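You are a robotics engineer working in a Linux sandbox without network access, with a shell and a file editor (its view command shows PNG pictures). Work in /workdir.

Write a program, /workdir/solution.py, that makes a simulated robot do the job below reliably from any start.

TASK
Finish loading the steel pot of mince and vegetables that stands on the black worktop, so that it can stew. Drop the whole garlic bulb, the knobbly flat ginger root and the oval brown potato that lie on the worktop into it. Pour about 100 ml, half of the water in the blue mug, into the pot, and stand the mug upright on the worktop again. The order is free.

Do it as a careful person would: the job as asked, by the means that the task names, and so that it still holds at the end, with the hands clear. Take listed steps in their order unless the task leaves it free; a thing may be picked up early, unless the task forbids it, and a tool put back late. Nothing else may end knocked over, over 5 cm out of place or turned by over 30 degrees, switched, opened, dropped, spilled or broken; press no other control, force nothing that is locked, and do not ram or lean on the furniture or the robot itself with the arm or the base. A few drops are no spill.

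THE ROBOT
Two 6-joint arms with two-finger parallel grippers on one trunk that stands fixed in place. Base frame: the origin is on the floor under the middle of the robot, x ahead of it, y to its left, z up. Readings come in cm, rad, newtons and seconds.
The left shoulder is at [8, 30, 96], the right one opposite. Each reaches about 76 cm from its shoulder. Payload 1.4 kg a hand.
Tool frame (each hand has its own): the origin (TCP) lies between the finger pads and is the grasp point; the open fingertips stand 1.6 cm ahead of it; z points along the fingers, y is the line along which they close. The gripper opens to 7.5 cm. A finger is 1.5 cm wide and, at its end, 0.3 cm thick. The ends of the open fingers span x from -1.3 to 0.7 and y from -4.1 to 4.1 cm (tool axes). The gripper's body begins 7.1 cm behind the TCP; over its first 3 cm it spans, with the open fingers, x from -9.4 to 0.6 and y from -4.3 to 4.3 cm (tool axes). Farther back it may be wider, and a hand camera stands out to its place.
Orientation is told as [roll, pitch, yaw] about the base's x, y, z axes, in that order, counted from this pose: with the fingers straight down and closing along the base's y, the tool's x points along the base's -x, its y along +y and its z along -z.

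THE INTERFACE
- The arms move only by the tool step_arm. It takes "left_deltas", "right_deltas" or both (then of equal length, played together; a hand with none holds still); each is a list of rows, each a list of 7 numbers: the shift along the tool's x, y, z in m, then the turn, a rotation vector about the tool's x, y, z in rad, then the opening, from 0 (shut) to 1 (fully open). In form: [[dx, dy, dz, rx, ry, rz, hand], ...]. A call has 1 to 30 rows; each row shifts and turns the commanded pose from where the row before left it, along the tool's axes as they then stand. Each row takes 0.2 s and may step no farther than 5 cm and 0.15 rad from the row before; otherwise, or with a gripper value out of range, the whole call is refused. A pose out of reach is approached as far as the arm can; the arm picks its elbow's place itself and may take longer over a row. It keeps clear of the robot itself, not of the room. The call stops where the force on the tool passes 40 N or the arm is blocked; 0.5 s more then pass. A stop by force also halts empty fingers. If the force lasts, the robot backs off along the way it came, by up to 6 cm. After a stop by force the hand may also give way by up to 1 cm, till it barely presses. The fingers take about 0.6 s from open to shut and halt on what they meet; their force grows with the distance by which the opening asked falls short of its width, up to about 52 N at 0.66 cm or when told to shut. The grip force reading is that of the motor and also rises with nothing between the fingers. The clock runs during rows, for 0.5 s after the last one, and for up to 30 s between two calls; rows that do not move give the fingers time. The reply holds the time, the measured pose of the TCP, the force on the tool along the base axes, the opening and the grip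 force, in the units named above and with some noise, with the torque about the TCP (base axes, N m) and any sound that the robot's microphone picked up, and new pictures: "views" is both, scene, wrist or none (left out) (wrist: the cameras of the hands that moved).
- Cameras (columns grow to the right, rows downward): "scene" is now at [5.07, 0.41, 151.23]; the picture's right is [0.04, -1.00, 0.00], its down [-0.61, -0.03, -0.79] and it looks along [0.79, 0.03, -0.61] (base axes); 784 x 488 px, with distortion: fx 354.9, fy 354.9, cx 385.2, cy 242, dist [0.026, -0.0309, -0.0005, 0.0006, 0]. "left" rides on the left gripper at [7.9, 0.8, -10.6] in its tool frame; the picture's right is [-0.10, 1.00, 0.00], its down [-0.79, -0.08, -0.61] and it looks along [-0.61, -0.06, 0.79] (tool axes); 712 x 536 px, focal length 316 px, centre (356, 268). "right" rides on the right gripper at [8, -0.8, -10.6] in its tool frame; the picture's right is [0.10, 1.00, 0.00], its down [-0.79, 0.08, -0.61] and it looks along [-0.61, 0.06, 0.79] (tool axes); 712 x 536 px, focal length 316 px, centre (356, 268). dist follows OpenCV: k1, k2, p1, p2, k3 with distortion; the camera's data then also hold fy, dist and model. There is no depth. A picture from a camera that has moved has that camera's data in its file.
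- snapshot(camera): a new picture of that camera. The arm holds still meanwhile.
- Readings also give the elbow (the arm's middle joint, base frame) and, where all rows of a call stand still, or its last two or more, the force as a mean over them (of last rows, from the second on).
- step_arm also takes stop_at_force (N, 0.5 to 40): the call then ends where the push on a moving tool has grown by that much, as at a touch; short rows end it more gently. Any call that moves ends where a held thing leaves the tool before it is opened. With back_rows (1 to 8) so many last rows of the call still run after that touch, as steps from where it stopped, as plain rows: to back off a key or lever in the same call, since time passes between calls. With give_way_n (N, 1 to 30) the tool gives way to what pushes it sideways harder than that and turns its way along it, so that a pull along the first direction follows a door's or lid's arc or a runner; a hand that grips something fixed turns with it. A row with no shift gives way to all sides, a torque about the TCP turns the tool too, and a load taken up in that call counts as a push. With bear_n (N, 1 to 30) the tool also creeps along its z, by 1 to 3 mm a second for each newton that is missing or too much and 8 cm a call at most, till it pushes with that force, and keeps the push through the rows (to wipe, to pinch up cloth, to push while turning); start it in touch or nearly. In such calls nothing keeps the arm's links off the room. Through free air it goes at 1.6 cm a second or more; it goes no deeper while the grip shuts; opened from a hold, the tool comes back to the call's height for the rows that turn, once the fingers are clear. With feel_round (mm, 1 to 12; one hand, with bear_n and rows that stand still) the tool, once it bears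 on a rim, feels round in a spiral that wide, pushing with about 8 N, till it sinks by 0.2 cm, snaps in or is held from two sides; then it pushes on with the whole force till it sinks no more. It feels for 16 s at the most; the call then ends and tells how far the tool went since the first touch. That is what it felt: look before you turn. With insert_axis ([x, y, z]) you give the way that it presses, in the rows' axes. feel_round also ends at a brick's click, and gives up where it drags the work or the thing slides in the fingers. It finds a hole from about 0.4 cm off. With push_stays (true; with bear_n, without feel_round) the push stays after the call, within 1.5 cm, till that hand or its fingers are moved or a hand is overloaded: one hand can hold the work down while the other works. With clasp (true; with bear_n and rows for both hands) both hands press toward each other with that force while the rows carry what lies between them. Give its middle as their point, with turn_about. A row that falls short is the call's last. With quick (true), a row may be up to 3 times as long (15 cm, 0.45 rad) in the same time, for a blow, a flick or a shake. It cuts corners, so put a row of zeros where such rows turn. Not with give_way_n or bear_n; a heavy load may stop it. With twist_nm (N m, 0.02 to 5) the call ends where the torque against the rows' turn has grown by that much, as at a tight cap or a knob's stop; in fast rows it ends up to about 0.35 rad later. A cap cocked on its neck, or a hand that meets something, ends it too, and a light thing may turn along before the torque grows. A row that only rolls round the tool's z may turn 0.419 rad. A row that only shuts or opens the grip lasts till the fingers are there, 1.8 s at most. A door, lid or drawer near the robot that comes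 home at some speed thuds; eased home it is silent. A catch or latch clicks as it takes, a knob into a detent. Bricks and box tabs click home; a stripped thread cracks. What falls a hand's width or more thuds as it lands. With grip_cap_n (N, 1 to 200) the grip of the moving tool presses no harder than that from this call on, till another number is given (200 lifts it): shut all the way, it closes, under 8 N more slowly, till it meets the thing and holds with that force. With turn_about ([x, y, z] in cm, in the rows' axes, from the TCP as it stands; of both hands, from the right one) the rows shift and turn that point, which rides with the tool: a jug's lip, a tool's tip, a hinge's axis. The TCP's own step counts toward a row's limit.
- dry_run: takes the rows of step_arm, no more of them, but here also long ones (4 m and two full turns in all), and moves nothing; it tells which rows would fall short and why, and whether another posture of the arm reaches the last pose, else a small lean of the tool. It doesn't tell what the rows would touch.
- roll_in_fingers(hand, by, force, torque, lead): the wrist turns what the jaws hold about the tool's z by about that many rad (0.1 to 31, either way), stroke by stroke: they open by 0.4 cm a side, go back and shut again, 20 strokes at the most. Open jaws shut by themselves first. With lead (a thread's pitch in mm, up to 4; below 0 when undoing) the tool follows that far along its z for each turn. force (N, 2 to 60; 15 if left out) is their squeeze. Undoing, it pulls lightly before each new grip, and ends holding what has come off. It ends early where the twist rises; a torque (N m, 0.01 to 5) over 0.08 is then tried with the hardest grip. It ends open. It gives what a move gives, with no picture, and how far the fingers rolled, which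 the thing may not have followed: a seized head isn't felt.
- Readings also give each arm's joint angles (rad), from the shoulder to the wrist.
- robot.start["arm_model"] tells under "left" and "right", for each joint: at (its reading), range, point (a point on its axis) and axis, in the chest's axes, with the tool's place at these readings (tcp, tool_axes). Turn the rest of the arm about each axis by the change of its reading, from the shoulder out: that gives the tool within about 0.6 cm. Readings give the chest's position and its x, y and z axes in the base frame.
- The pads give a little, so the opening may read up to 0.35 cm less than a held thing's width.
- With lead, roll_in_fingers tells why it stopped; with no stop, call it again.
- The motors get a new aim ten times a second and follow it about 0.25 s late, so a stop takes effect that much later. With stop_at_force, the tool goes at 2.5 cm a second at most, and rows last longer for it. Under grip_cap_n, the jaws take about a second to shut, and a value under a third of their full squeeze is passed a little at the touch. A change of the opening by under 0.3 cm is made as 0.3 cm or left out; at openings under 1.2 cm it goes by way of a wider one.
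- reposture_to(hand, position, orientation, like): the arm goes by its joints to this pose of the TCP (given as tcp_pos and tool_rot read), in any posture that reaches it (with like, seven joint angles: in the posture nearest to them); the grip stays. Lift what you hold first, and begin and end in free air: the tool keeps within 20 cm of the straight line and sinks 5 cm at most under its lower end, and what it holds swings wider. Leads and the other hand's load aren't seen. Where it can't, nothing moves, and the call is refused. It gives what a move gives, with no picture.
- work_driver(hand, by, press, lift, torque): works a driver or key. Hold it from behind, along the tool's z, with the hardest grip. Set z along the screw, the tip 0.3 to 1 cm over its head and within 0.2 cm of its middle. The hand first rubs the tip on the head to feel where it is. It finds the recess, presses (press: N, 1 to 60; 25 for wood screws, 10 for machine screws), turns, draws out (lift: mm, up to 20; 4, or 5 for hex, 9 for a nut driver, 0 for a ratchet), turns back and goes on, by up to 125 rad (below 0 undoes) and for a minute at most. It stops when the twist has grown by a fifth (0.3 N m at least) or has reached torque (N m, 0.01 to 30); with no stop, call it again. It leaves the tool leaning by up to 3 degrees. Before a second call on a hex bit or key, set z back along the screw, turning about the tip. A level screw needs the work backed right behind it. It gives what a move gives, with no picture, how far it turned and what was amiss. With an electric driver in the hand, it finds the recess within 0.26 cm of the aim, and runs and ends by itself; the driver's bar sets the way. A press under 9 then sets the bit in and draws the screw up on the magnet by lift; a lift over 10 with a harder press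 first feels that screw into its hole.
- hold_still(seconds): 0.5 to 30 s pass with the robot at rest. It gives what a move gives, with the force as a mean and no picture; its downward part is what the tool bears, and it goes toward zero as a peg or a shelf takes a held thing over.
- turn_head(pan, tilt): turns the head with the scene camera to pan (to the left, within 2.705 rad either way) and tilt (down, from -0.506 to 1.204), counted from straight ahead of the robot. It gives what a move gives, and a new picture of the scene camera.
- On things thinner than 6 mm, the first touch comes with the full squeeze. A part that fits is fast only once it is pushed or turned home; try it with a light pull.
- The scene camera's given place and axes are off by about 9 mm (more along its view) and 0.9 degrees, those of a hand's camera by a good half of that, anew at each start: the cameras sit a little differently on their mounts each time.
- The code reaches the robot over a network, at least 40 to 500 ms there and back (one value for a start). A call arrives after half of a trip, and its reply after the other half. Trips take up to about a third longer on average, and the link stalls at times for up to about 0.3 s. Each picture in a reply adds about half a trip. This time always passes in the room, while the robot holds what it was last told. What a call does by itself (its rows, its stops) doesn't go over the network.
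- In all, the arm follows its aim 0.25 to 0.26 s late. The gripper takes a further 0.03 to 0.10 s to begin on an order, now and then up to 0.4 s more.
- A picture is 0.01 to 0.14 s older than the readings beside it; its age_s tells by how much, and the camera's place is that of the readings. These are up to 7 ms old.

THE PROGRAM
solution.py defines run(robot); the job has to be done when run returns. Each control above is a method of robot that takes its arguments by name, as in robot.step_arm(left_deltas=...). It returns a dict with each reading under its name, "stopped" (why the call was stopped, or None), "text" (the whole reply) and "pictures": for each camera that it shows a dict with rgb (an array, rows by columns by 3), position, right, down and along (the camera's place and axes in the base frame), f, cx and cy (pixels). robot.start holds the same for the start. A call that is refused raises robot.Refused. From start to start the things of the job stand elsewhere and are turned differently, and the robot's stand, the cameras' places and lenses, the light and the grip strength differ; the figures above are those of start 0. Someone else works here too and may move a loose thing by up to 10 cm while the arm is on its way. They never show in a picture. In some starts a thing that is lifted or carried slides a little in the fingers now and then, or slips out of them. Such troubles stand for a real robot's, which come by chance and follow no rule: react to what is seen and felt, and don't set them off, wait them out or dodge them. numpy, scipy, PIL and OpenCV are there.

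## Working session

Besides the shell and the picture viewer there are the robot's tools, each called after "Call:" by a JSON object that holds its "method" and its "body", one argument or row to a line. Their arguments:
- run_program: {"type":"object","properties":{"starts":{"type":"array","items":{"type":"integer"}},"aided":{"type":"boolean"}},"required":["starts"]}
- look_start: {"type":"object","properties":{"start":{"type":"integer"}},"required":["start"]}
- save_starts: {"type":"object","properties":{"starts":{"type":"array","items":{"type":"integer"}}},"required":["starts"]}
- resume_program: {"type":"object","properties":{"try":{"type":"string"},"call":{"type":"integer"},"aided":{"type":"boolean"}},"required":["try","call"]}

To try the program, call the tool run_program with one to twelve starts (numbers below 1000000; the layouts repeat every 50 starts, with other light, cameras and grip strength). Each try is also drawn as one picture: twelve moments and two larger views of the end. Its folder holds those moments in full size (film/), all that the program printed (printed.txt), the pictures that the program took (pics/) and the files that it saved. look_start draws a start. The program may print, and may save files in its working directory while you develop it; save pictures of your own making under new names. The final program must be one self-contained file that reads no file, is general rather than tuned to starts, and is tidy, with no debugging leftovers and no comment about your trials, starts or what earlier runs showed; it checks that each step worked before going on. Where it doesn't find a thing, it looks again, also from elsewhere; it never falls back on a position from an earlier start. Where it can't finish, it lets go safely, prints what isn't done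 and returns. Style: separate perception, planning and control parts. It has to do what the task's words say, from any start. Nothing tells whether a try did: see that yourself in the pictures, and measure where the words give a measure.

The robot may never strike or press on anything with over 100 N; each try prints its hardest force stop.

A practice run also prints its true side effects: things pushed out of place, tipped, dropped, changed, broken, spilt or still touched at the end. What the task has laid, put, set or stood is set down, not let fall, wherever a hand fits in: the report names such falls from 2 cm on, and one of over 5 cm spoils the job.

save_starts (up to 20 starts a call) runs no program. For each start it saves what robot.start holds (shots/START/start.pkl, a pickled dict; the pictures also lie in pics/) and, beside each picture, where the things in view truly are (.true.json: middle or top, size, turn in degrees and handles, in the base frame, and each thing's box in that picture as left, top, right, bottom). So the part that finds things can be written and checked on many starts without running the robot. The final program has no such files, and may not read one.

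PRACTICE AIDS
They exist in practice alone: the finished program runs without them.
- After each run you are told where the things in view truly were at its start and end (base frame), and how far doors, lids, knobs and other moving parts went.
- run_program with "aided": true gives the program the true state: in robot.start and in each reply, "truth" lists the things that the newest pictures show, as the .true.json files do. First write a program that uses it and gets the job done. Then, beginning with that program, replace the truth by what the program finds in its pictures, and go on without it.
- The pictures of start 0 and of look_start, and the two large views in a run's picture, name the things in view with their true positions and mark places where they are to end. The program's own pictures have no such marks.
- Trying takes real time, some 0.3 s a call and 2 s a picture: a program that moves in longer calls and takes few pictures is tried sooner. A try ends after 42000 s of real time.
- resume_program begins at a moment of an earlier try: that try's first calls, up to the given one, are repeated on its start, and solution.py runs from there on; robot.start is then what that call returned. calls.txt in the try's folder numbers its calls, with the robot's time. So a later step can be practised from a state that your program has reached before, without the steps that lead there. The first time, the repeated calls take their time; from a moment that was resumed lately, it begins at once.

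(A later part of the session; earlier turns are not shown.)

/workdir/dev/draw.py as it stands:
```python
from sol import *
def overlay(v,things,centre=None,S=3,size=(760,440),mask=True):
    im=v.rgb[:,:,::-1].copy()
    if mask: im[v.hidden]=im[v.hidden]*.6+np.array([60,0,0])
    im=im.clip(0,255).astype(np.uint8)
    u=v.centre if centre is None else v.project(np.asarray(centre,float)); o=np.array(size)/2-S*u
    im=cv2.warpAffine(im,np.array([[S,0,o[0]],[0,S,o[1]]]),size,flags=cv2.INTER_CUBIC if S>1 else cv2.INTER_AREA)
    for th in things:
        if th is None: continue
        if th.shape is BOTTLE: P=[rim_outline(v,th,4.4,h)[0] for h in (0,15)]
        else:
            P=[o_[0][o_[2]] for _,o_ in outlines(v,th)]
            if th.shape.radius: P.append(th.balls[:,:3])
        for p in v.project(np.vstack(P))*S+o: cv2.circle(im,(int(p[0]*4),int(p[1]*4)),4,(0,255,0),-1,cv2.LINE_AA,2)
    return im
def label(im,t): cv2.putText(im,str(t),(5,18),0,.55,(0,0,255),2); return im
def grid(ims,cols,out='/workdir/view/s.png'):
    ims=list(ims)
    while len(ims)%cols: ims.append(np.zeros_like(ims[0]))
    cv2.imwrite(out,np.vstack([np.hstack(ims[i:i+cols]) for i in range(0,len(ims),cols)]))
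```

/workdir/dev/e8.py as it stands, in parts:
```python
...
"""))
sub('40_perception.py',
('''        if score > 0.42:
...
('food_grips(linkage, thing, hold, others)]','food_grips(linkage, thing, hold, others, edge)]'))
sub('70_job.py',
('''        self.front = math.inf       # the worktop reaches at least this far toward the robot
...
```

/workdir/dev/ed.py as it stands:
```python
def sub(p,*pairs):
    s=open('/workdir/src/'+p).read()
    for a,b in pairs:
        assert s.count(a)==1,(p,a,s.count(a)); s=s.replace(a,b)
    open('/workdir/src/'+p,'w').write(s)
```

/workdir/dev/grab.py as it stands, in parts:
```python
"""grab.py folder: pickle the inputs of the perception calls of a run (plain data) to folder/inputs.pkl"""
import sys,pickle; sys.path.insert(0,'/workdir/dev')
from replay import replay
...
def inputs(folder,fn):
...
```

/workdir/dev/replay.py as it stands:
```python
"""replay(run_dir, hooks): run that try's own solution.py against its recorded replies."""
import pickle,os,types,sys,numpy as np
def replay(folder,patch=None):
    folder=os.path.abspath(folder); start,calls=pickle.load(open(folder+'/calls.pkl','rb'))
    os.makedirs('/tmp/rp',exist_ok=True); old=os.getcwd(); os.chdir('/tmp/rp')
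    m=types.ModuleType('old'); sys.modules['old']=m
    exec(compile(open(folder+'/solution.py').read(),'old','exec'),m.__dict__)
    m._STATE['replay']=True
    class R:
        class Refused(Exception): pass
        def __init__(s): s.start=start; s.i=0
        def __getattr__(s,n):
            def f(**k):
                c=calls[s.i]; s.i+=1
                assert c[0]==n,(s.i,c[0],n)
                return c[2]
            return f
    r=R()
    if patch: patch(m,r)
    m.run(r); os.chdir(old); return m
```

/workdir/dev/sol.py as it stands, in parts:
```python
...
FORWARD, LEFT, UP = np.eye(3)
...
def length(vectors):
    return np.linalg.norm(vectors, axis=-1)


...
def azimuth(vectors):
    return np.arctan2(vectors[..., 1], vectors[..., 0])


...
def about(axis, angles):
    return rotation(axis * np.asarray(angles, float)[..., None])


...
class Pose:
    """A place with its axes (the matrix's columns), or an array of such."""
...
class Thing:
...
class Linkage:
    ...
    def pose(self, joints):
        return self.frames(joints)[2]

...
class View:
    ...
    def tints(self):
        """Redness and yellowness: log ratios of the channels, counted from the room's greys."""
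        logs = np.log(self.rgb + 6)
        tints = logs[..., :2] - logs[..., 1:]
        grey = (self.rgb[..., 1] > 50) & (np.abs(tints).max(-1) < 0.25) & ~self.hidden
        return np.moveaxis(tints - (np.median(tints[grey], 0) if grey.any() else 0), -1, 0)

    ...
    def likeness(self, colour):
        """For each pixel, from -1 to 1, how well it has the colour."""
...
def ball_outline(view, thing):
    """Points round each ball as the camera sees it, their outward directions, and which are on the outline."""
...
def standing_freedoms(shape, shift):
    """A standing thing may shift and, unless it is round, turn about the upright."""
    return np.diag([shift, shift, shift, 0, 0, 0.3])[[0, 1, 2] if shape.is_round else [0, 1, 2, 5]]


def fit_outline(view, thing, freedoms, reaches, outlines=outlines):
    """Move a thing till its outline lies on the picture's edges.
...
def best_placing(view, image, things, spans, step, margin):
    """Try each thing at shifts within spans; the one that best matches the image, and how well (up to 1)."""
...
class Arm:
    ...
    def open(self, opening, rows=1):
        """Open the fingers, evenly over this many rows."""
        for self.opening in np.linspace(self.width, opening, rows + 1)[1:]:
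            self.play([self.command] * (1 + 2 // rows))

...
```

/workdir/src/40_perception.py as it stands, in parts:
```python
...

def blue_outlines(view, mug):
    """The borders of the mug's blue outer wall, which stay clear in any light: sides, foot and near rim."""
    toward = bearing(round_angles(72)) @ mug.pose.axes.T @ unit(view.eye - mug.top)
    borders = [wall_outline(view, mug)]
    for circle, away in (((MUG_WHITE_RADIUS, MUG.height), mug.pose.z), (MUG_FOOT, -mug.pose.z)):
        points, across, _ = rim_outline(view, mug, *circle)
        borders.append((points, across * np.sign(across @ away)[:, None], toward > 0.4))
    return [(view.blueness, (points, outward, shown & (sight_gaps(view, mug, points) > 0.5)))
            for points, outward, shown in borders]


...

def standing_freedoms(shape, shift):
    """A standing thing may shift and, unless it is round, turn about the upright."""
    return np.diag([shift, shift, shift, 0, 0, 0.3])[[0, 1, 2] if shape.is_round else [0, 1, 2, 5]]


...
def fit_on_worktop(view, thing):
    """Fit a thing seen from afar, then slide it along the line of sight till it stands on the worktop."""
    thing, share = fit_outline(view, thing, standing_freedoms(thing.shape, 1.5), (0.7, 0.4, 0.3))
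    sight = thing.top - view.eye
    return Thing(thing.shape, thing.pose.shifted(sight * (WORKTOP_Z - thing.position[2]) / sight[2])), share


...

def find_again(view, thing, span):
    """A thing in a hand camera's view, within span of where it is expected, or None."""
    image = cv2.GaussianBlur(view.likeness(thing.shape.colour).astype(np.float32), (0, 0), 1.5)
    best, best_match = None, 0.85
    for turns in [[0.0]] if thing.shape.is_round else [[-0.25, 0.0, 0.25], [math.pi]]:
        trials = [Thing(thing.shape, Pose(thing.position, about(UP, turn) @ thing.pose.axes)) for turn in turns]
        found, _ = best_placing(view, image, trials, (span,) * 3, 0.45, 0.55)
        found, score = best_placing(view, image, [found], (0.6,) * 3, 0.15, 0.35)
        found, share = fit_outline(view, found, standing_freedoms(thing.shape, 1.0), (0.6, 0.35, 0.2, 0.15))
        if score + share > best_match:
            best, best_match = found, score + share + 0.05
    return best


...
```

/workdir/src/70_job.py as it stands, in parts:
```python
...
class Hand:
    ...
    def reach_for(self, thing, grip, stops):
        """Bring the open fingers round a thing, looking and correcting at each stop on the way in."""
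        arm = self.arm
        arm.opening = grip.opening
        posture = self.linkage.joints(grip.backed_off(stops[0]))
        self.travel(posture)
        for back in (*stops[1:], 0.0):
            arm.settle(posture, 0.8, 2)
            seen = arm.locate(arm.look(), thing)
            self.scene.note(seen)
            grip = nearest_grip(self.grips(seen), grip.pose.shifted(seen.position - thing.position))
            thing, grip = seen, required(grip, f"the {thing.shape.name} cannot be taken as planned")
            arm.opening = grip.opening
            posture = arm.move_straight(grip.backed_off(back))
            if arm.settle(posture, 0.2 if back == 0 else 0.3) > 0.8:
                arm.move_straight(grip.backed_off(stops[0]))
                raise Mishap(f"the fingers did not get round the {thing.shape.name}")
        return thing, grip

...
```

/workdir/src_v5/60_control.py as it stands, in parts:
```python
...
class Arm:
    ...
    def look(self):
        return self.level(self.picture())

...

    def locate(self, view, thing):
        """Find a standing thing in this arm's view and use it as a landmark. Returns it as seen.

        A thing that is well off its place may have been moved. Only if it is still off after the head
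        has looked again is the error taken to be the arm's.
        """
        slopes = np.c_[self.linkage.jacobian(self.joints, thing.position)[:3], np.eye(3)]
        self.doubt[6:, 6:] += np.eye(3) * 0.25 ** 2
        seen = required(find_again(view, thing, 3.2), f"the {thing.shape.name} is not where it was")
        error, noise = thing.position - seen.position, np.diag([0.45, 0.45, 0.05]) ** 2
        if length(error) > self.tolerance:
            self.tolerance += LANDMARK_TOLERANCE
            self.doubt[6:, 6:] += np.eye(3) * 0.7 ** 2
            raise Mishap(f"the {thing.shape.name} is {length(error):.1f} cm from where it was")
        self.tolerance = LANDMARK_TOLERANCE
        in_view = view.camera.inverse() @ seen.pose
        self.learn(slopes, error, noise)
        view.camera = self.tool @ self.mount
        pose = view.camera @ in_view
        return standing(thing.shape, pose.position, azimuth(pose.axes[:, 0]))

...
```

View /workdir/view/s.png

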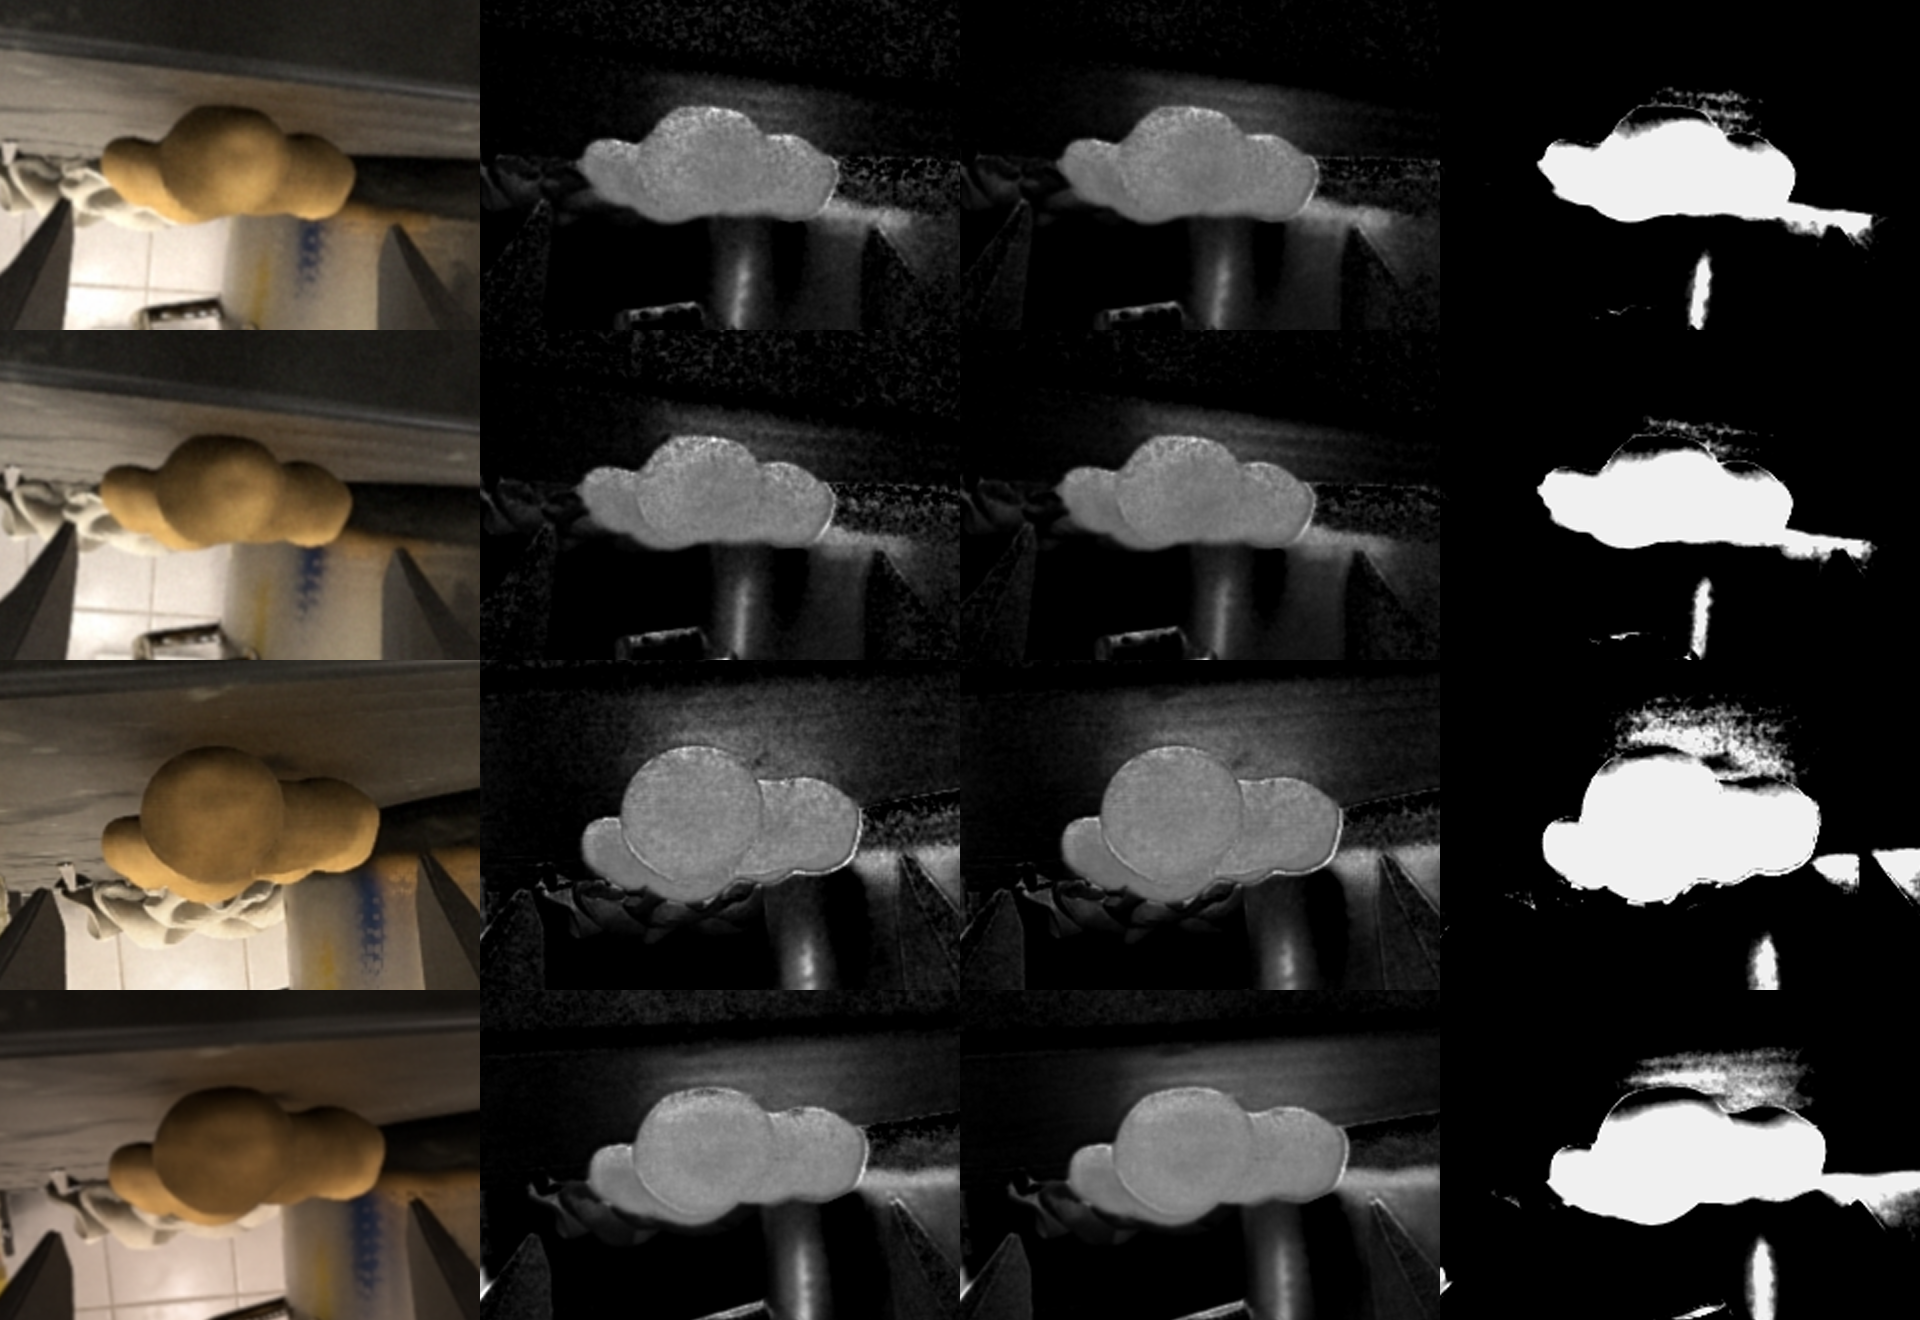

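```bash
cd /workdir; cat > dev/fb.py <<'E'
from grab import inputs
from draw import *
import sol,sys,glob,pickle
np.set_printoptions(suppress=True,precision=1,linewidth=200,floatmode='fixed',sign=' ')
cs=[]
for f in sorted(glob.glob('/workdir/runs/02[23]_start*/inputs.pkl')):
    for c in inputs(f[:-11],'find_again'):
        if c['args'][1].shape.colour=='tan': c['s']=f.split('/')[-2]; cs.append(c)
def fa(view,thing,span,out):
    image = cv2.GaussianBlur(view.likeness(thing.shape.colour).astype(np.float32), (0, 0), 1.5)
    res=[]
    trials = [Thing(thing.shape, Pose(thing.position, about(UP, turn) @ thing.pose.axes)) for turn in [-0.25, 0.0, 0.25]]
    found, _ = best_placing(view, image, trials, (span,) * 3, 0.45, 0.55)
    found, score = best_placing(view, image, [found], (0.6,) * 3, 0.15, 0.35)
    for o in out:
        f, share = fit_outline(view, found, standing_freedoms(thing.shape, 1.0), (0.6, 0.35, 0.2, 0.15),o)
        res.append((f,share))
    return score,res
V=[lambda v,t:[(v.brightness,ball_outline(v,t))],lambda v,t:[(-v.blueness,ball_outline(v,t))],lambda v,t:[(v.tints[1],ball_outline(v,t))]]
for c in cs:
    v,t,span=c['args']
    sc,res=fa(v,t,span,V)
    print(c['s'][-7:],c['i'],t.shape.name[:3],'%.2f'%sc,' | '.join('%s %4.0f %.2f'%(f.position-t.position,np.degrees(azimuth(f.pose.axes[:,0])),s) for f,s in res),flush=True)
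E
python3 dev/fb.py
```

```text
tart101 13 pot 1.00 [ 0.8 -0.9 -0.1]  168 0.93 | [ 0.5 -0.9  0.1]  167 0.94 | [ 0.5 -0.9  0.1]  167 0.94
tart101 15 pot 1.00 [ 0.1 -0.3  0.1]  168 0.90 | [-0.1 -0.2  0.2]  168 0.90 | [-0.0 -0.3  0.2]  168 0.89
tart101 28 gin 0.88 [ 0.6 -0.4  0.9]   -1 0.53 | [-0.3 -0.4  0.8]   -0 0.71 | [-0.3 -0.4  0.8]    0 0.69
tart101 30 gin 0.78 [-0.1  0.2 -0.2]   -8 0.37 | [-0.3  0.2 -0.2]   -5 0.56 | [-0.4  0.2 -0.2]   -3 0.59
tart122 13 pot 1.00 [-1.9  0.2  0.1]    6 0.96 | [-2.1  0.1  0.4]    6 0.95 | [-2.1  0.1  0.4]    6 0.94
tart122 17 pot 1.00 [-1.9  0.2  0.1]    6 0.95 | [-2.1  0.2  0.3]    6 0.95 | [-2.1  0.2  0.3]    6 0.94
tart122 21 pot 1.00 [-0.1 -0.0 -0.1]    7 0.93 | [-0.3 -0.1  0.1]    6 0.92 | [-0.2 -0.1  0.0]    6 0.91
tart122 39 gin 0.72 [ 0.2  0.1  0.1]   -2 0.68 | [-0.8 -0.1  0.1]    0 0.80 | [-0.7 -0.1  0.1]    0 0.78
tart122 42 gin 0.76 [ 0.3 -0.1  0.1]   -1 0.43 | [-0.7 -0.3 -0.0]   -1 0.64 | [-0.6 -0.3 -0.0]   -1 0.60
start36 13 pot 1.00 [ 1.3 -0.2  0.5]  -71 0.95 | [ 1.1 -0.1  0.8]  -70 0.95 | [ 1.1 -0.1  0.8]  -70 0.93
start36 15 pot 1.00 [ 0.1 -0.1 -0.0]  -71 0.92 | [ 0.0  0.0  0.2]  -71 0.94 | [ 0.0  0.0  0.2]  -71 0.94
start36 30 gin 0.92 [-0.2 -1.3  0.2]   -0 0.75 | [-0.9 -1.3  0.3]    0 0.78 | [-0.9 -1.3  0.3]    1 0.77
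start36 32 gin 0.82 [ 0.3  0.3 -0.2]   -4 0.53 | [-0.3  0.2 -0.2]   -3 0.65 | [-0.3  0.3 -0.2]   -4 0.67
start37 13 pot 1.00 [-0.2  1.4  0.5]  127 0.87 | [-0.4  1.6  0.8]  127 0.85 | [-0.4  1.6  0.8]  127 0.85
start37 15 pot 1.00 [ 0.1 -0.1 -0.1]  127 0.84 | [-0.1  0.1  0.1]  128 0.83 | [-0.1  0.1  0.1]  128 0.82
start37 29 gin 0.94 [-2.2 -0.1  0.4]   -2 0.72 | [-2.7 -0.2  0.5]    0 0.80 | [-2.6 -0.2  0.5]    0 0.76
start37 33 gin 0.98 [-2.4 -0.1  0.3]   -1 0.71 | [-2.6 -0.1  0.4]   -1 0.74 | [-2.6 -0.1  0.4]   -1 0.76
start37 35 gin 0.83 [ 0.7  0.3 -0.0]    1 0.69 | [-0.0  0.2 -0.0]    0 0.73 | [-0.1  0.3 -0.1]   -0 0.75
start38 13 pot 1.00 [-1.3 -0.9  0.2]    9 0.96 | [-1.5 -1.0  0.4]    9 0.95 | [-1.5 -1.0  0.4]    8 0.94
start38 16 pot 1.00 [ 0.1 -0.2 -0.1]   10 0.92 | [-0.1 -0.2  0.1]    9 0.89 | [-0.1 -0.2  0.0]    9 0.87
start38 31 gin 0.89 [ 0.2  0.2  0.0]   -2 0.65 | [-0.5  0.0  0.1]    1 0.72 | [-0.4  0.0  0.0]    1 0.70
start38 33 gin 0.84 [ 2.8  0.8 -0.2]    3 0.50 | [-0.5 -0.3 -0.1]   -1 0.61 | [-0.5 -0.3 -0.1]   -0 0.59
start38 37 gin 0.91 [-0.0  0.0  0.0]   -2 0.64 | [-0.7 -0.1  0.0]    0 0.73 | [-0.6 -0.1  0.0]    0 0.68
start38 39 gin 0.77 [ 1.9  0.4 -0.2]    6 0.46 | [-0.5 -0.3 -0.1]   -1 0.62 | [-0.5 -0.3 -0.1]   -1 0.60
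start38 43 gin 0.88 [ 0.0  0.1 -0.1]   -2 0.63 | [-0.7 -0.1 -0.1]    1 0.75 | [-0.7 -0.1 -0.1]    1 0.71
start38 45 gin 0.83 [ 1.3  0.1 -0.3]   22 0.39 | [-0.5 -0.3 -0.2]   -1 0.60 | [-0.4 -0.3 -0.1]   -1 0.62
start50 13 pot 1.00 [-1.9  1.3  0.3]    0 0.95 | [-2.1  1.3  0.5]    0 0.95 | [-2.1  1.3  0.4]   -0 0.95
start50 17 pot 1.00 [-2.0  1.3  0.2]    0 0.96 | [-2.1  1.3  0.4]   -0 0.95 | [-2.1  1.3  0.4]   -0 0.95
start50 19 pot 1.00 [-0.0  0.0  0.0]    1 0.91 | [-0.1  0.0  0.2]    0 0.92 | [-0.1  0.0  0.2]    0 0.92
start50 34 gin 0.14 [-3.4  2.5  3.8]  -14 0.00 | [-3.4  2.5  3.8]  -14 0.00 | [-3.4  2.5  3.8]  -14 0.00
start50 38 gin 0.82 [-0.3  0.1 -0.0]   -7 0.87 | [-0.6  0.1  0.3]   -7 0.71 | [-0.6  0.1  0.2]   -7 0.73
start50 40 gin 0.94 [ 0.1 -0.2 -0.1]   -7 0.89 | [-0.1 -0.2  0.0]   -7 0.84 | [-0.1 -0.1  0.0]   -7 0.85
start64 14 pot 0.76 [ 0.3 -1.1  0.2]   97 0.64 | [ 0.3 -1.0  0.3]   94 0.88 | [ 0.3 -1.1  0.3]   94 0.87
start64 18 pot 0.59 [ 0.3 -1.1  0.3]  111 0.00 | [ 0.5 -0.5  0.1]  118 0.76 | [ 0.5 -0.7  0.1]  120 0.77
start64 24 pot 0.79 [ 1.6 -0.2  0.4]   97 0.94 | [ 1.5 -0.4  0.6]   97 0.78 | [ 1.5 -0.4  0.6]   97 0.78
start64 26 pot 0.86 [ 0.1 -0.0 -0.1]   97 0.66 | [ 0.1 -0.2  0.1]   97 0.85 | [ 0.1 -0.2  0.1]   97 0.83
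start64 41 gin 0.88 [ 0.6  0.1  0.1]   -1 0.67 | [-0.0 -0.1  0.2]    1 0.72 | [-0.1 -0.1  0.2]    1 0.74
start64 43 gin 0.79 [-0.0 -0.3 -0.0]   -1 0.41 | [-0.4 -0.3 -0.1]   -0 0.64 | [-0.4 -0.3 -0.1]   -0 0.64
start68 13 pot 1.00 [-0.2 -0.7  0.3] -103 0.85 | [-0.2 -0.9  0.5] -102 0.91 | [-0.2 -0.9  0.5] -102 0.90
start68 15 pot 0.89 [-0.0  0.2 -0.2] -103 0.78 | [-0.0  0.0 -0.1] -103 0.75 | [-0.0  0.0 -0.1] -102 0.74
start68 33 gin 0.98 [-3.4 -1.5  0.4]   -2 0.69 | [-3.5 -1.5  0.4]    0 0.80 | [-3.5 -1.5  0.4]    0 0.77
start68 37 gin 0.97 [-3.4 -1.4  0.2]   -1 0.71 | [-3.5 -1.4  0.2]   -0 0.77 | [-3.5 -1.4  0.2]   -1 0.79
start68 41 gin 0.98 [-3.3 -1.4  0.2]   -1 0.71 | [-3.4 -1.4  0.3]   -0 0.72 | [-3.4 -1.4  0.2]   -0 0.77
start68 43 gin 0.78 [ 0.3  0.0 -0.1]   -3 0.58 | [-0.2 -0.0 -0.1]   -0 0.78 | [-0.2 -0.0 -0.1]   -0 0.77
start70 13 pot 1.00 [-1.2  1.0  0.2]    0 0.95 | [-1.4  1.0  0.5]   -0 0.95 | [-1.4  1.0  0.5]   -0 0.95
start70 15 pot 1.00 [ 0.0  0.1 -0.0]    0 0.93 | [-0.1  0.1  0.1]   -0 0.92 | [-0.1  0.1  0.1]   -1 0.92
start70 27 gin 0.87 [ 0.2  0.0  0.0]   -2 0.67 | [-0.5 -0.1  0.1]    1 0.74 | [-0.6 -0.1  0.1]    0 0.73
start70 29 gin 0.74 [ 0.2 -0.1 -0.0]   -3 0.52 | [-0.6 -0.2 -0.1]   -1 0.74 | [-0.6 -0.2 -0.1]   -1 0.73
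start71 14 pot 1.00 [-0.5  0.6  0.0]  -72 0.92 | [-0.5  0.4  0.3]  -72 0.95 | [-0.5  0.5  0.3]  -72 0.94
start71 16 pot 1.00 [-0.0  0.2  0.0]  -72 0.84 | [-0.1  0.1  0.2]  -73 0.94 | [-0.1  0.1  0.2]  -73 0.94
start71 34 gin 0.92 [-0.2 -0.0  0.2]    0 0.73 | [-0.6 -0.1  0.3]    1 0.75 | [-0.5 -0.1  0.3]    0 0.74
start71 38 gin 0.83 [ 0.3 -0.2  0.0]   -2 0.57 | [-0.1 -0.3  0.1]    0 0.74 | [-0.1 -0.3  0.1]   -0 0.73
start72 13 pot 1.00 [-1.8  0.0  0.2]    6 0.95 | [-2.0 -0.0  0.4]    5 0.94 | [-2.0 -0.0  0.4]    6 0.94
start72 17 pot 1.00 [-1.8 -0.0  0.2]    6 0.96 | [-2.0 -0.1  0.4]    6 0.95 | [-2.0 -0.1  0.4]    5 0.94
start72 20 pot 1.00 [-0.1 -0.0 -0.2]    7 0.93 | [-0.3 -0.0 -0.1]    6 0.91 | [-0.3 -0.1 -0.0]    6 0.90
start72 35 gin 0.86 [-0.1 -0.0  0.1]   -2 0.69 | [-0.7 -0.2  0.2]    1 0.73 | [-0.7 -0.2  0.1]    1 0.72
start72 37 gin 0.79 [ 0.1 -0.1 -0.0]   -3 0.47 | [-0.4 -0.2 -0.1]   -0 0.69 | [-0.4 -0.2 -0.1]   -0 0.67
start73 13 pot 1.00 [ 0.2 -0.2  0.1]  -89 0.94 | [ 0.2 -0.0  0.4]  -89 0.92 | [ 0.2 -0.0  0.4]  -89 0.91
start73 15 pot 0.89 [-0.0 -0.2 -0.1]  -89 0.93 | [-0.1 -0.1  0.0]  -90 0.86 | [-0.1 -0.0  0.0]  -90 0.89
start73 27 gin 0.91 [ 2.1 -0.1  0.2]   -0 0.73 | [ 0.9 -0.2  0.2]   -0 0.72 | [ 0.9 -0.2  0.2]   -0 0.70
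start73 31 gin 0.86 [ 1.9 -0.1  0.2]    0 0.69 | [ 0.9 -0.2  0.2]   -0 0.73 | [ 0.9 -0.2  0.2]   -0 0.72
start73 33 gin 0.79 [-0.1  0.2 -0.3]  -28 0.27 | [-0.5  0.3 -0.1]   -8 0.54 | [-0.5  0.2 -0.1]   -4 0.60
```

```bash
cd /workdir; python3 - <<'E'
s=open('dev/fb.py').read()
s=s.replace("V=[lambda v,t:[(v.brightness,ball_outline(v,t))],lambda v,t:[(-v.blueness,ball_outline(v,t))],lambda v,t:[(v.tints[1],ball_outline(v,t))]]",
"V=[lambda v,t:[(v.brightness,ball_outline(v,t)),(v.tints[1],ball_outline(v,t))],lambda v,t:[(v.brightness+2*v.tints[1],ball_outline(v,t))],lambda v,t:[((v.rgb[...,0]-v.rgb[...,2]*np.median(v.rgb[...,0])/np.median(v.rgb[...,2]))/(v.rgb[...,0]+v.rgb[...,2]+100)*3,ball_outline(v,t))]]")
s=s.replace("    v,t,span=c['args']\n","    v,t,span=c['args']\n    if 'gin' not in t.shape.name and c['i']!=13: continue\n")
open('dev/fb2.py','w').write(s)
E
python3 dev/fb2.py
```

```text
tart101 13 pot 1.00 [ 0.7 -0.9 -0.0]  167 0.90 | [ 0.7 -0.9 -0.0]  167 0.94 | [ 0.5 -0.9  0.1]  167 0.94
tart101 28 gin 0.88 [ 0.2 -0.5  0.7]   -0 0.53 | [ 0.1 -0.4  0.8]   -0 0.70 | [-0.1 -0.4  0.8]   -0 0.68
tart101 30 gin 0.78 [-0.2  0.2 -0.2]   -5 0.46 | [-0.2  0.3 -0.2]   -7 0.60 | [-0.5  0.3 -0.3]   -9 0.51
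tart122 13 pot 1.00 [-2.0  0.1  0.2]    6 0.92 | [-2.0  0.1  0.3]    6 0.95 | [-2.1  0.1  0.3]    6 0.95
tart122 39 gin 0.72 [-0.5 -0.0  0.1]   -0 0.71 | [-0.6 -0.0  0.1]    0 0.80 | [-0.7 -0.1  0.1]    0 0.78
tart122 42 gin 0.76 [-0.6 -0.3  0.0]   -0 0.46 | [-0.4 -0.3  0.0]   -1 0.63 | [-0.7 -0.3 -0.0]   -1 0.61
start36 13 pot 1.00 [ 1.2 -0.2  0.7]  -71 0.90 | [ 1.2 -0.2  0.6]  -71 0.93 | [ 1.1 -0.1  0.8]  -71 0.92
start36 30 gin 0.92 [-0.7 -1.2  0.2]   -1 0.72 | [-0.8 -1.3  0.2]   -0 0.80 | [-0.8 -1.3  0.3]    0 0.70
start36 32 gin 0.82 [-0.2  0.3 -0.2]   -6 0.54 | [-0.1  0.3 -0.2]   -5 0.73 | [-0.3  0.2 -0.2]   -4 0.58
start37 13 pot 1.00 [-0.3  1.5  0.6]  126 0.84 | [-0.3  1.6  0.7]  127 0.84 | [-0.3  1.5  0.7]  125 0.85
start37 29 gin 0.94 [-2.5 -0.2  0.4]   -1 0.69 | [-2.5 -0.2  0.5]   -0 0.81 | [-2.5 -0.2  0.5]   -0 0.72
start37 33 gin 0.98 [-2.5 -0.1  0.4]   -1 0.70 | [-2.4 -0.1  0.4]   -0 0.81 | [-2.5 -0.1  0.4]   -1 0.72
start37 35 gin 0.83 [ 0.2  0.2 -0.0]    1 0.67 | [ 0.1  0.3  0.0]    0 0.81 | [ 0.0  0.2  0.0]    0 0.70
start38 13 pot 1.00 [-1.4 -0.9  0.3]    8 0.90 | [-1.5 -0.9  0.3]    9 0.95 | [-1.5 -1.0  0.4]    9 0.95
start38 31 gin 0.89 [-0.3  0.1  0.0]   -1 0.65 | [-0.3  0.1  0.0]   -1 0.78 | [-0.4  0.0  0.0]    1 0.73
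start38 33 gin 0.84 [-0.1 -0.3 -0.1]   -0 0.41 | [-0.2 -0.2 -0.1]   -4 0.60 | [-0.5 -0.3 -0.1]   -1 0.50
start38 37 gin 0.91 [-0.4 -0.1  0.0]   -1 0.64 | [-0.5 -0.1  0.0]   -2 0.74 | [-0.6 -0.1  0.1]    0 0.73
start38 39 gin 0.77 [-0.1 -0.3 -0.1]   -1 0.44 | [-0.0 -0.3 -0.1]    0 0.62 | [-0.6 -0.5 -0.3]   10 0.49
start38 43 gin 0.88 [-0.5 -0.0 -0.1]   -1 0.64 | [-0.6 -0.0 -0.1]    0 0.76 | [-0.6 -0.1 -0.1]    1 0.73
start38 45 gin 0.83 [-0.0 -0.3 -0.2]    0 0.41 | [-0.1 -0.4 -0.2]    5 0.59 | [-0.6 -0.5 -0.4]   11 0.47
start50 13 pot 1.00 [-2.0  1.3  0.3]    0 0.92 | [-2.0  1.3  0.4]    0 0.96 | [-2.1  1.3  0.5]    0 0.95
start50 34 gin 0.14 [-3.2  2.8  3.7]  -17 0.16 | [-2.7  2.8  3.7]  -13 0.21 | [-3.4  2.5  3.8]  -14 0.00
start50 38 gin 0.82 [-0.4  0.1  0.1]   -7 0.78 | [-0.5  0.1  0.1]   -7 0.81 | [-0.5  0.1  0.2]   -7 0.72
start50 40 gin 0.94 [-0.0 -0.1 -0.1]   -7 0.85 | [-0.0 -0.1 -0.0]   -7 0.89 | [-0.1 -0.2  0.0]   -7 0.86
start64 41 gin 0.88 [ 0.1 -0.0  0.1]   -0 0.68 | [ 0.1 -0.1  0.2]    1 0.80 | [ 0.1 -0.1  0.2]    1 0.77
start64 43 gin 0.79 [-0.2 -0.3 -0.1]   -0 0.51 | [-0.3 -0.2 -0.1]   -2 0.63 | [-0.4 -0.3 -0.1]   -0 0.52
start68 13 pot 1.00 [-0.2 -0.8  0.4] -102 0.85 | [-0.2 -0.8  0.4] -102 0.91 | [-0.2 -0.8  0.4] -102 0.93
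start68 33 gin 0.98 [-3.5 -1.5  0.4]   -1 0.70 | [-3.5 -1.5  0.4]   -0 0.81 | [-3.5 -1.5  0.4]   -0 0.78
start68 37 gin 0.97 [-3.5 -1.4  0.2]   -1 0.74 | [-3.5 -1.4  0.2]   -1 0.78 | [-3.4 -1.4  0.2]   -1 0.76
start68 41 gin 0.98 [-3.4 -1.4  0.2]   -1 0.74 | [-3.3 -1.4  0.2]   -0 0.82 | [-3.4 -1.4  0.3]   -0 0.74
start68 43 gin 0.78 [-0.1 -0.0 -0.1]    0 0.66 | [-0.1 -0.0 -0.1]    0 0.80 | [-0.1 -0.1 -0.1]    2 0.76
start70 13 pot 1.00 [-1.3  1.0  0.3]   -0 0.91 | [-1.3  1.0  0.3]   -0 0.95 | [-1.4  1.0  0.4]   -0 0.95
start70 27 gin 0.87 [-0.4 -0.1  0.1]   -1 0.69 | [-0.4 -0.1  0.1]    0 0.80 | [-0.5 -0.1  0.1]    1 0.77
start70 29 gin 0.74 [-0.4 -0.2 -0.1]   -1 0.59 | [-0.4 -0.2 -0.1]   -1 0.72 | [-0.4 -0.2 -0.1]   -0 0.54
start71 34 gin 0.92 [-0.4 -0.1  0.3]    0 0.74 | [-0.4 -0.1  0.3]   -0 0.81 | [-0.4 -0.1  0.3]    1 0.71
start71 38 gin 0.83 [-0.0 -0.3  0.1]   -0 0.62 | [ 0.0 -0.3  0.1]   -0 0.80 | [ 0.0 -0.3  0.1]    0 0.65
start72 13 pot 1.00 [-1.9 -0.0  0.3]    6 0.92 | [-1.9 -0.0  0.3]    6 0.96 | [-2.0 -0.0  0.4]    5 0.94
start72 35 gin 0.86 [-0.5 -0.1  0.1]   -1 0.69 | [-0.6 -0.2  0.1]    0 0.82 | [-0.6 -0.2  0.2]    1 0.67
start72 37 gin 0.79 [-0.1 -0.2 -0.1]   -1 0.51 | [-0.2 -0.2 -0.0]   -0 0.71 | [-0.4 -0.2 -0.1]   -0 0.52
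start73 13 pot 1.00 [ 0.2 -0.2  0.2]  -89 0.89 | [ 0.2 -0.1  0.3]  -89 0.91 | [ 0.2 -0.1  0.3]  -89 0.93
start73 27 gin 0.91 [ 1.3 -0.2  0.2]    1 0.64 | [ 1.2 -0.2  0.3]    1 0.81 | [ 1.0 -0.2  0.3]    1 0.64
start73 31 gin 0.86 [ 1.2 -0.2  0.2]    1 0.64 | [ 1.1 -0.2  0.2]    0 0.78 | [ 1.0 -0.2  0.2]    0 0.64
start73 33 gin 0.79 [-0.4  0.2 -0.1]   -7 0.42 | [-0.4  0.3 -0.2]   -8 0.57 | [-0.6  0.2 -0.1]   -7 0.48
```

```bash
cd /workdir; cp -r src src_v6; cat > /tmp/e.py <<'E'
import sys; sys.path.insert(0,'/workdir/dev')
from ed import sub
sub('40_perception.py',
('''def blue_outlines(view, mug):''','''def tan_outlines(view, food):
    """A tan food's outline, which from close by shows by its tint even where the hand shades it."""
    return [(view.brightness + 3 * view.tints[1], ball_outline(view, food))]


def blue_outlines(view, mug):'''),
('''    best, best_match = None, 0.85
''','''    borders = tan_outlines if thing.shape.colour == "tan" else outlines
    best, best_match = None, 0.85
'''),
('''standing_freedoms(thing.shape, 1.0), (0.6, 0.35, 0.2, 0.15))''','''standing_freedoms(thing.shape, 1.0), (0.6, 0.35, 0.2, 0.15), borders)'''))
E
python3 /tmp/e.py; python3 dev/build.py rec gin; cat > dev/fc.py <<'E'
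from grab import inputs
from draw import *
import sol,sys,glob,pickle
np.set_printoptions(suppress=True,precision=1,linewidth=200,floatmode='fixed',sign=' ')
ims=[]
for f in sorted(glob.glob('/workdir/runs/023_start*/inputs.pkl')):
    for c in inputs(f[:-11],'find_again'):
        v,t,span=c['args']; s=f.split('/')[-2][9:]
        if t.shape.colour!='tan': continue
        r=find_again(v,t,span); o=c['res']
        d=lambda f:'None' if f is None else '%s %4.0f'%(f.position-t.position,np.degrees(azimuth(f.pose.axes[:,0])))
        if r is None or o is None or length(r.position-o.position)>.45 or abs(azimuth(r.pose.axes[:,0])-azimuth(o.pose.axes[:,0]))>.05:
            print(s,c['i'],t.shape.name[:3],d(o),'|',d(r),flush=True)
        if (s,c['i']) in [('64',14),('64',18),('64',24),('64',26),('73',33),('38',45),('101',30),('36',32)]: ims.append(label(overlay(v,[r],t.position+UP,S=1.5,size=(480,400)),f"{s} {c['i']}"))
grid(ims,4)
E
python3 dev/fc.py
```

```text
101 28 gin [ 0.6 -0.4  0.9]   -1 | [ 0.0 -0.4  0.8]   -0
101 30 gin [-0.1  0.2 -0.2]   -8 | [-0.2  0.2 -0.2]   -4
122 39 gin [ 0.2  0.1  0.1]   -2 | [-0.7 -0.0  0.1]    0
122 42 gin [ 0.3 -0.1  0.1]   -1 | [-0.6 -0.3  0.0]   -0
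36 30 gin [-0.2 -1.3  0.2]   -0 | [-0.8 -1.3  0.2]    0
36 32 gin [ 0.4  0.3 -0.1]   -4 | [-0.2  0.3 -0.2]   -5
37 35 gin [ 0.7  0.3 -0.0]    1 | [ 0.0  0.3 -0.0]   -1
38 31 gin [ 0.2  0.2  0.0]   -2 | [-0.4  0.0  0.0]    1
38 33 gin [ 2.8  0.8 -0.2]    3 | [-0.3 -0.3 -0.1]   -1
38 37 gin [-0.0  0.0  0.0]   -2 | [-0.6 -0.1 -0.0]    0
38 39 gin [ 1.9  0.4 -0.2]    6 | [-0.3 -0.2 -0.1]   -3
38 43 gin [-0.0  0.1 -0.1]   -2 | [-0.6 -0.1 -0.1]    1
38 45 gin [ 1.3  0.1 -0.3]   21 | [-0.2 -0.3 -0.1]    1
50 34 gin None | None
64 18 pot None | [ 0.5 -0.7  0.1]  119
64 41 gin [ 0.6  0.1  0.1]   -1 | [ 0.1 -0.1  0.1]    1
68 43 gin [ 0.3  0.0 -0.1]   -3 | [-0.1 -0.0 -0.1]    1
70 27 gin [ 0.2  0.0  0.0]   -2 | [-0.5 -0.1  0.1]    0
70 29 gin [ 0.2 -0.1 -0.0]   -3 | [-0.5 -0.2 -0.1]   -1
72 35 gin [-0.1 -0.0  0.1]   -2 | [-0.7 -0.2  0.1]    1
73 27 gin [ 2.1 -0.1  0.2]   -0 | [ 1.1 -0.2  0.3]    1
73 31 gin [ 1.9 -0.1  0.2]    0 | [ 0.9 -0.2  0.2]   -1
73 33 gin [-0.0  0.2 -0.3]  -28 | [-0.9  0.3 -0.2]  -10
```

View /workdir/view/s.png

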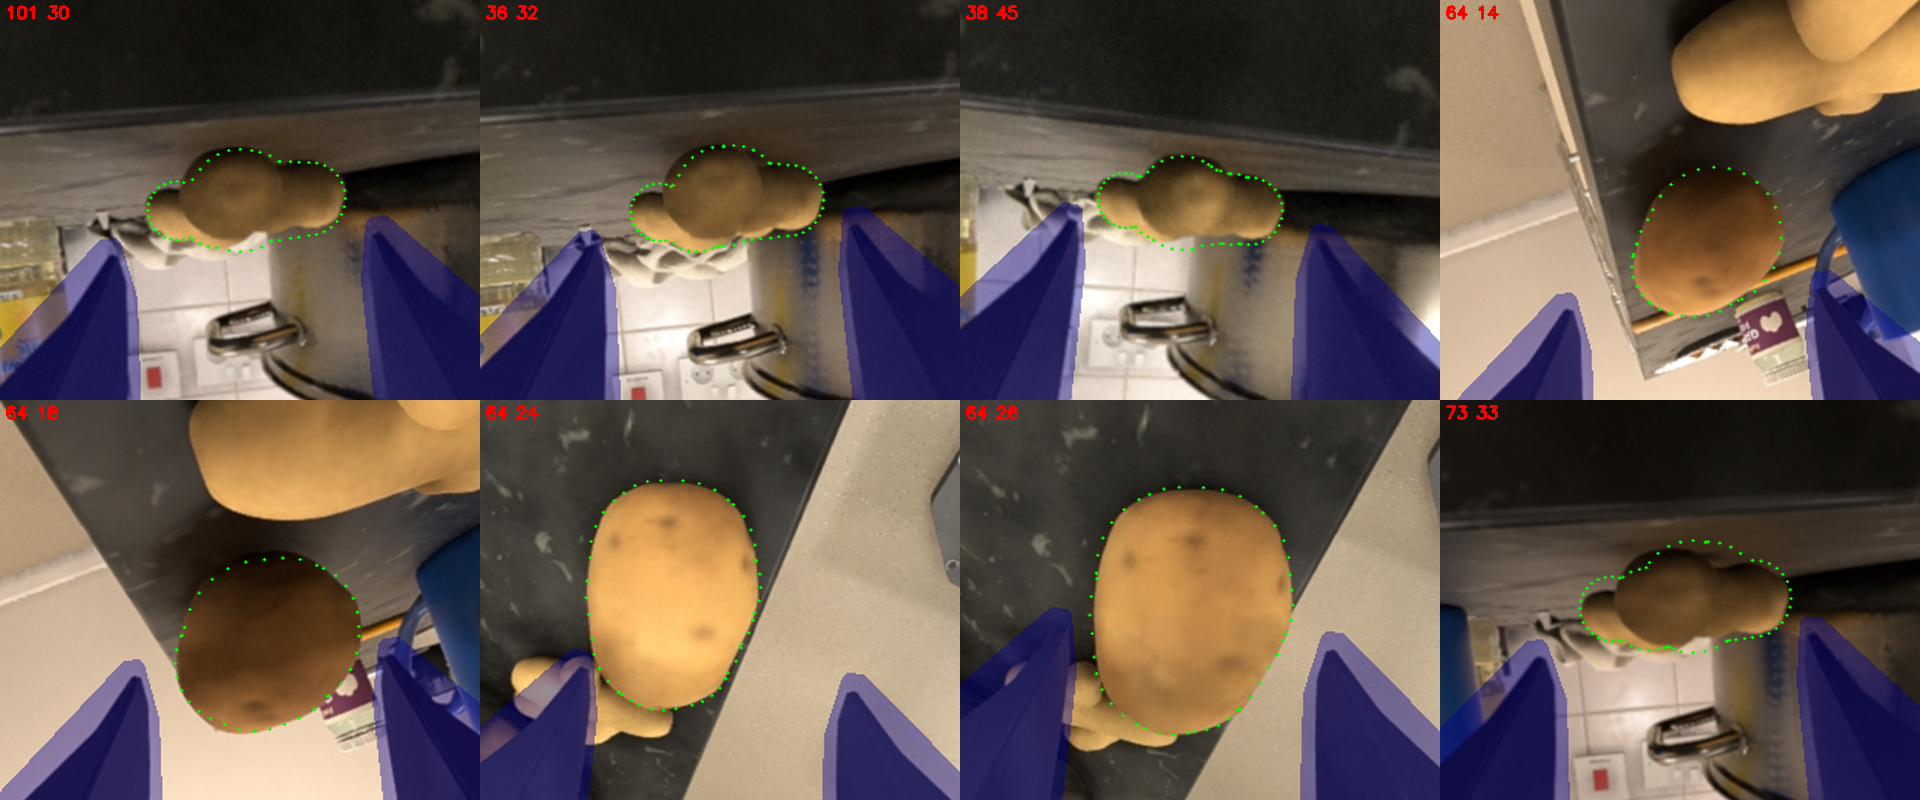

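```bash
cd /workdir; cat > /tmp/e.py <<'E'
import sys; sys.path.insert(0,'/workdir/dev')
from ed import sub
sub('40_perception.py',
('''[[-0.25, 0.0, 0.25], [math.pi]]''','''[[0.0], [-0.25, 0.25], [math.pi]]'''),('view.brightness + 3 * view.tints[1]','view.brightness + 4 * view.tints[1]'))
E
python3 /tmp/e.py; python3 dev/build.py rec gin; time python3 dev/fc.py
```

```text
101 28 gin [ 0.6 -0.4  0.9]   -1 | [-0.0 -0.4  0.8]   -0
101 30 gin [-0.1  0.2 -0.2]   -8 | [-0.3  0.1 -0.2]    0
122 39 gin [ 0.2  0.1  0.1]   -2 | [-0.7 -0.0  0.1]    0
122 42 gin [ 0.3 -0.1  0.1]   -1 | [-0.5 -0.1  0.0]   -7
36 30 gin [-0.2 -1.3  0.2]   -0 | [-0.8 -1.3  0.3]    0
36 32 gin [ 0.4  0.3 -0.1]   -4 | [-0.2  0.2 -0.2]    0
37 35 gin [ 0.7  0.3 -0.0]    1 | [-0.0  0.3 -0.0]   -1
38 31 gin [ 0.2  0.2  0.0]   -2 | [-0.4  0.0  0.0]    1
38 33 gin [ 2.8  0.8 -0.2]    3 | [-0.4 -0.3 -0.1]   -1
38 37 gin [-0.0  0.0  0.0]   -2 | [-0.6 -0.1  0.0]   -0
38 39 gin [ 1.9  0.4 -0.2]    6 | [-0.1 -0.2 -0.1]   -6
38 43 gin [-0.0  0.1 -0.1]   -2 | [-0.6 -0.1 -0.1]    1
38 45 gin [ 1.3  0.1 -0.3]   21 | [-0.4 -0.3 -0.2]   -1
50 34 gin None | None
64 18 pot None | [ 0.1 -0.2  0.0]   98
64 41 gin [ 0.6  0.1  0.1]   -1 | [ 0.1 -0.1  0.1]    1
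70 27 gin [ 0.2  0.0  0.0]   -2 | [-0.5 -0.1  0.1]    0
70 29 gin [ 0.2 -0.1 -0.0]   -3 | [-0.5 -0.2 -0.1]   -1
72 35 gin [-0.1 -0.0  0.1]   -2 | [-0.7 -0.2  0.1]    1
72 37 gin [ 0.1 -0.1 -0.0]   -3 | [-0.4 -0.2 -0.0]   -1
73 27 gin [ 2.1 -0.1  0.2]   -0 | [ 1.0 -0.2  0.3]    0
73 31 gin [ 1.9 -0.1  0.2]    0 | [ 0.9 -0.2  0.2]   -2
73 33 gin [-0.0  0.2 -0.3]  -28 | [-0.8  0.3 -0.2]  -12
real	0m38.876s
user	0m37.988s
sys	0m0.547s
```

```bash
cd /workdir; cat > /tmp/e.py <<'E'
import sys; sys.path.insert(0,'/workdir/dev')
from ed import sub
sub('40_perception.py',
('''def find_again(view, thing, span):
    """A thing in a hand camera's view, within span of where it is expected, or None."""''','''def find_again(view, thing, span, may_turn):
    """A thing in a hand camera's view, within span of where it is expected, or None."""'''),
('''    best, best_match = None, 0.85
    for turns in [[0.0]] if thing.shape.is_round else [[0.0], [-0.25, 0.25], [math.pi]]:''','''    may_turn = may_turn and not thing.shape.is_round
    best, best_match = None, 0.85
    for turns in [[0.0], [-0.25, 0.25], [math.pi]] if may_turn else [[0.0]]:'''),
('standing_freedoms(thing.shape, 1.0)','standing_freedoms(1.0, may_turn)'),
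('standing_freedoms(thing.shape, 1.5)','standing_freedoms(1.5, not thing.shape.is_round)'),
('''def standing_freedoms(shape, shift):
    """A standing thing may shift and, unless it is round, turn about the upright."""
    return np.diag([shift, shift, shift, 0, 0, 0.3])[[0, 1, 2] if shape.is_round else [0, 1, 2, 5]]''',
'''def standing_freedoms(shift, may_turn):
    """A standing thing may shift, and it may turn only about the upright."""
    return np.diag([shift, shift, shift, 0, 0, 0.3])[[0, 1, 2, 5] if may_turn else [0, 1, 2]]'''))
sub('60_control.py',
('def locate(self, view, thing):','def locate(self, view, thing, may_turn=False):'),
('find_again(view, thing, 3.2)','find_again(view, thing, 3.2, may_turn)'))
sub('70_job.py',
('''        """Bring the open fingers round a thing, looking and correcting at each stop on the way in."""''',
'''        """Bring the open fingers round a thing, looking and correcting at each stop on the way in.

        How the thing is turned shows best from the first, highest stop.
        """'''),
('seen = arm.locate(arm.look(), thing)','seen = arm.locate(arm.look(), thing, may_turn=back == stops[1])'))
E
python3 /tmp/e.py; python3 dev/build.py rec gin; sed -i 's/r=find_again(v,t,span); o=c\[.res.\]/first=not (last and last[0]==s and c["i"]-last[1]<=4 and last[2]); r=find_again(v,t,span,first); o=c["res"]; last=(s,c["i"],first and o is not None and length(o.position-t.position)<1.7)/; s/^ims=\[\]/ims=[]; last=None/' dev/fc.py; time python3 dev/fc.py
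```

```text
101 28 gin [ 0.6 -0.4  0.9]   -1 | [-0.0 -0.4  0.8]   -0
101 30 gin [-0.1  0.2 -0.2]   -8 | [-0.3  0.1 -0.2]   -1
122 39 gin [ 0.2  0.1  0.1]   -2 | [-0.7 -0.0  0.1]    0
122 42 gin [ 0.3 -0.1  0.1]   -1 | [-0.6 -0.3  0.0]   -2
36 30 gin [-0.2 -1.3  0.2]   -0 | [-0.8 -1.3  0.3]    0
36 32 gin [ 0.4  0.3 -0.1]   -4 | [-0.2  0.2 -0.2]   -0
37 35 gin [ 0.7  0.3 -0.0]    1 | [-0.0  0.3 -0.0]   -1
38 31 gin [ 0.2  0.2  0.0]   -2 | [-0.4  0.0  0.0]    1
38 33 gin [ 2.8  0.8 -0.2]    3 | [-0.3 -0.2 -0.1]   -2
38 37 gin [-0.0  0.0  0.0]   -2 | [-0.6 -0.1  0.0]   -0
38 39 gin [ 1.9  0.4 -0.2]    6 | [-0.3 -0.2 -0.1]   -2
38 43 gin [-0.0  0.1 -0.1]   -2 | [-0.6 -0.1 -0.1]    1
38 45 gin [ 1.3  0.1 -0.3]   21 | [-0.4 -0.3 -0.2]   -2
50 34 gin None | None
64 18 pot None | [ 0.1 -0.3  0.0]   97
64 41 gin [ 0.6  0.1  0.1]   -1 | [ 0.1 -0.1  0.1]    1
70 27 gin [ 0.2  0.0  0.0]   -2 | [-0.5 -0.1  0.1]    0
70 29 gin [ 0.2 -0.1 -0.0]   -3 | [-0.4 -0.2 -0.1]   -2
72 35 gin [-0.1 -0.0  0.1]   -2 | [-0.7 -0.2  0.1]    1
72 37 gin [ 0.1 -0.1 -0.0]   -3 | [-0.4 -0.2 -0.0]   -2
73 27 gin [ 2.1 -0.1  0.2]   -0 | [ 1.0 -0.2  0.3]    0
73 31 gin [ 1.9 -0.1  0.2]    0 | [ 0.9 -0.2  0.2]   -2
73 33 gin [-0.0  0.2 -0.3]  -28 | [-0.8  0.3 -0.2]  -12
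real	0m32.159s
user	0m30.952s
sys	0m0.576s
```

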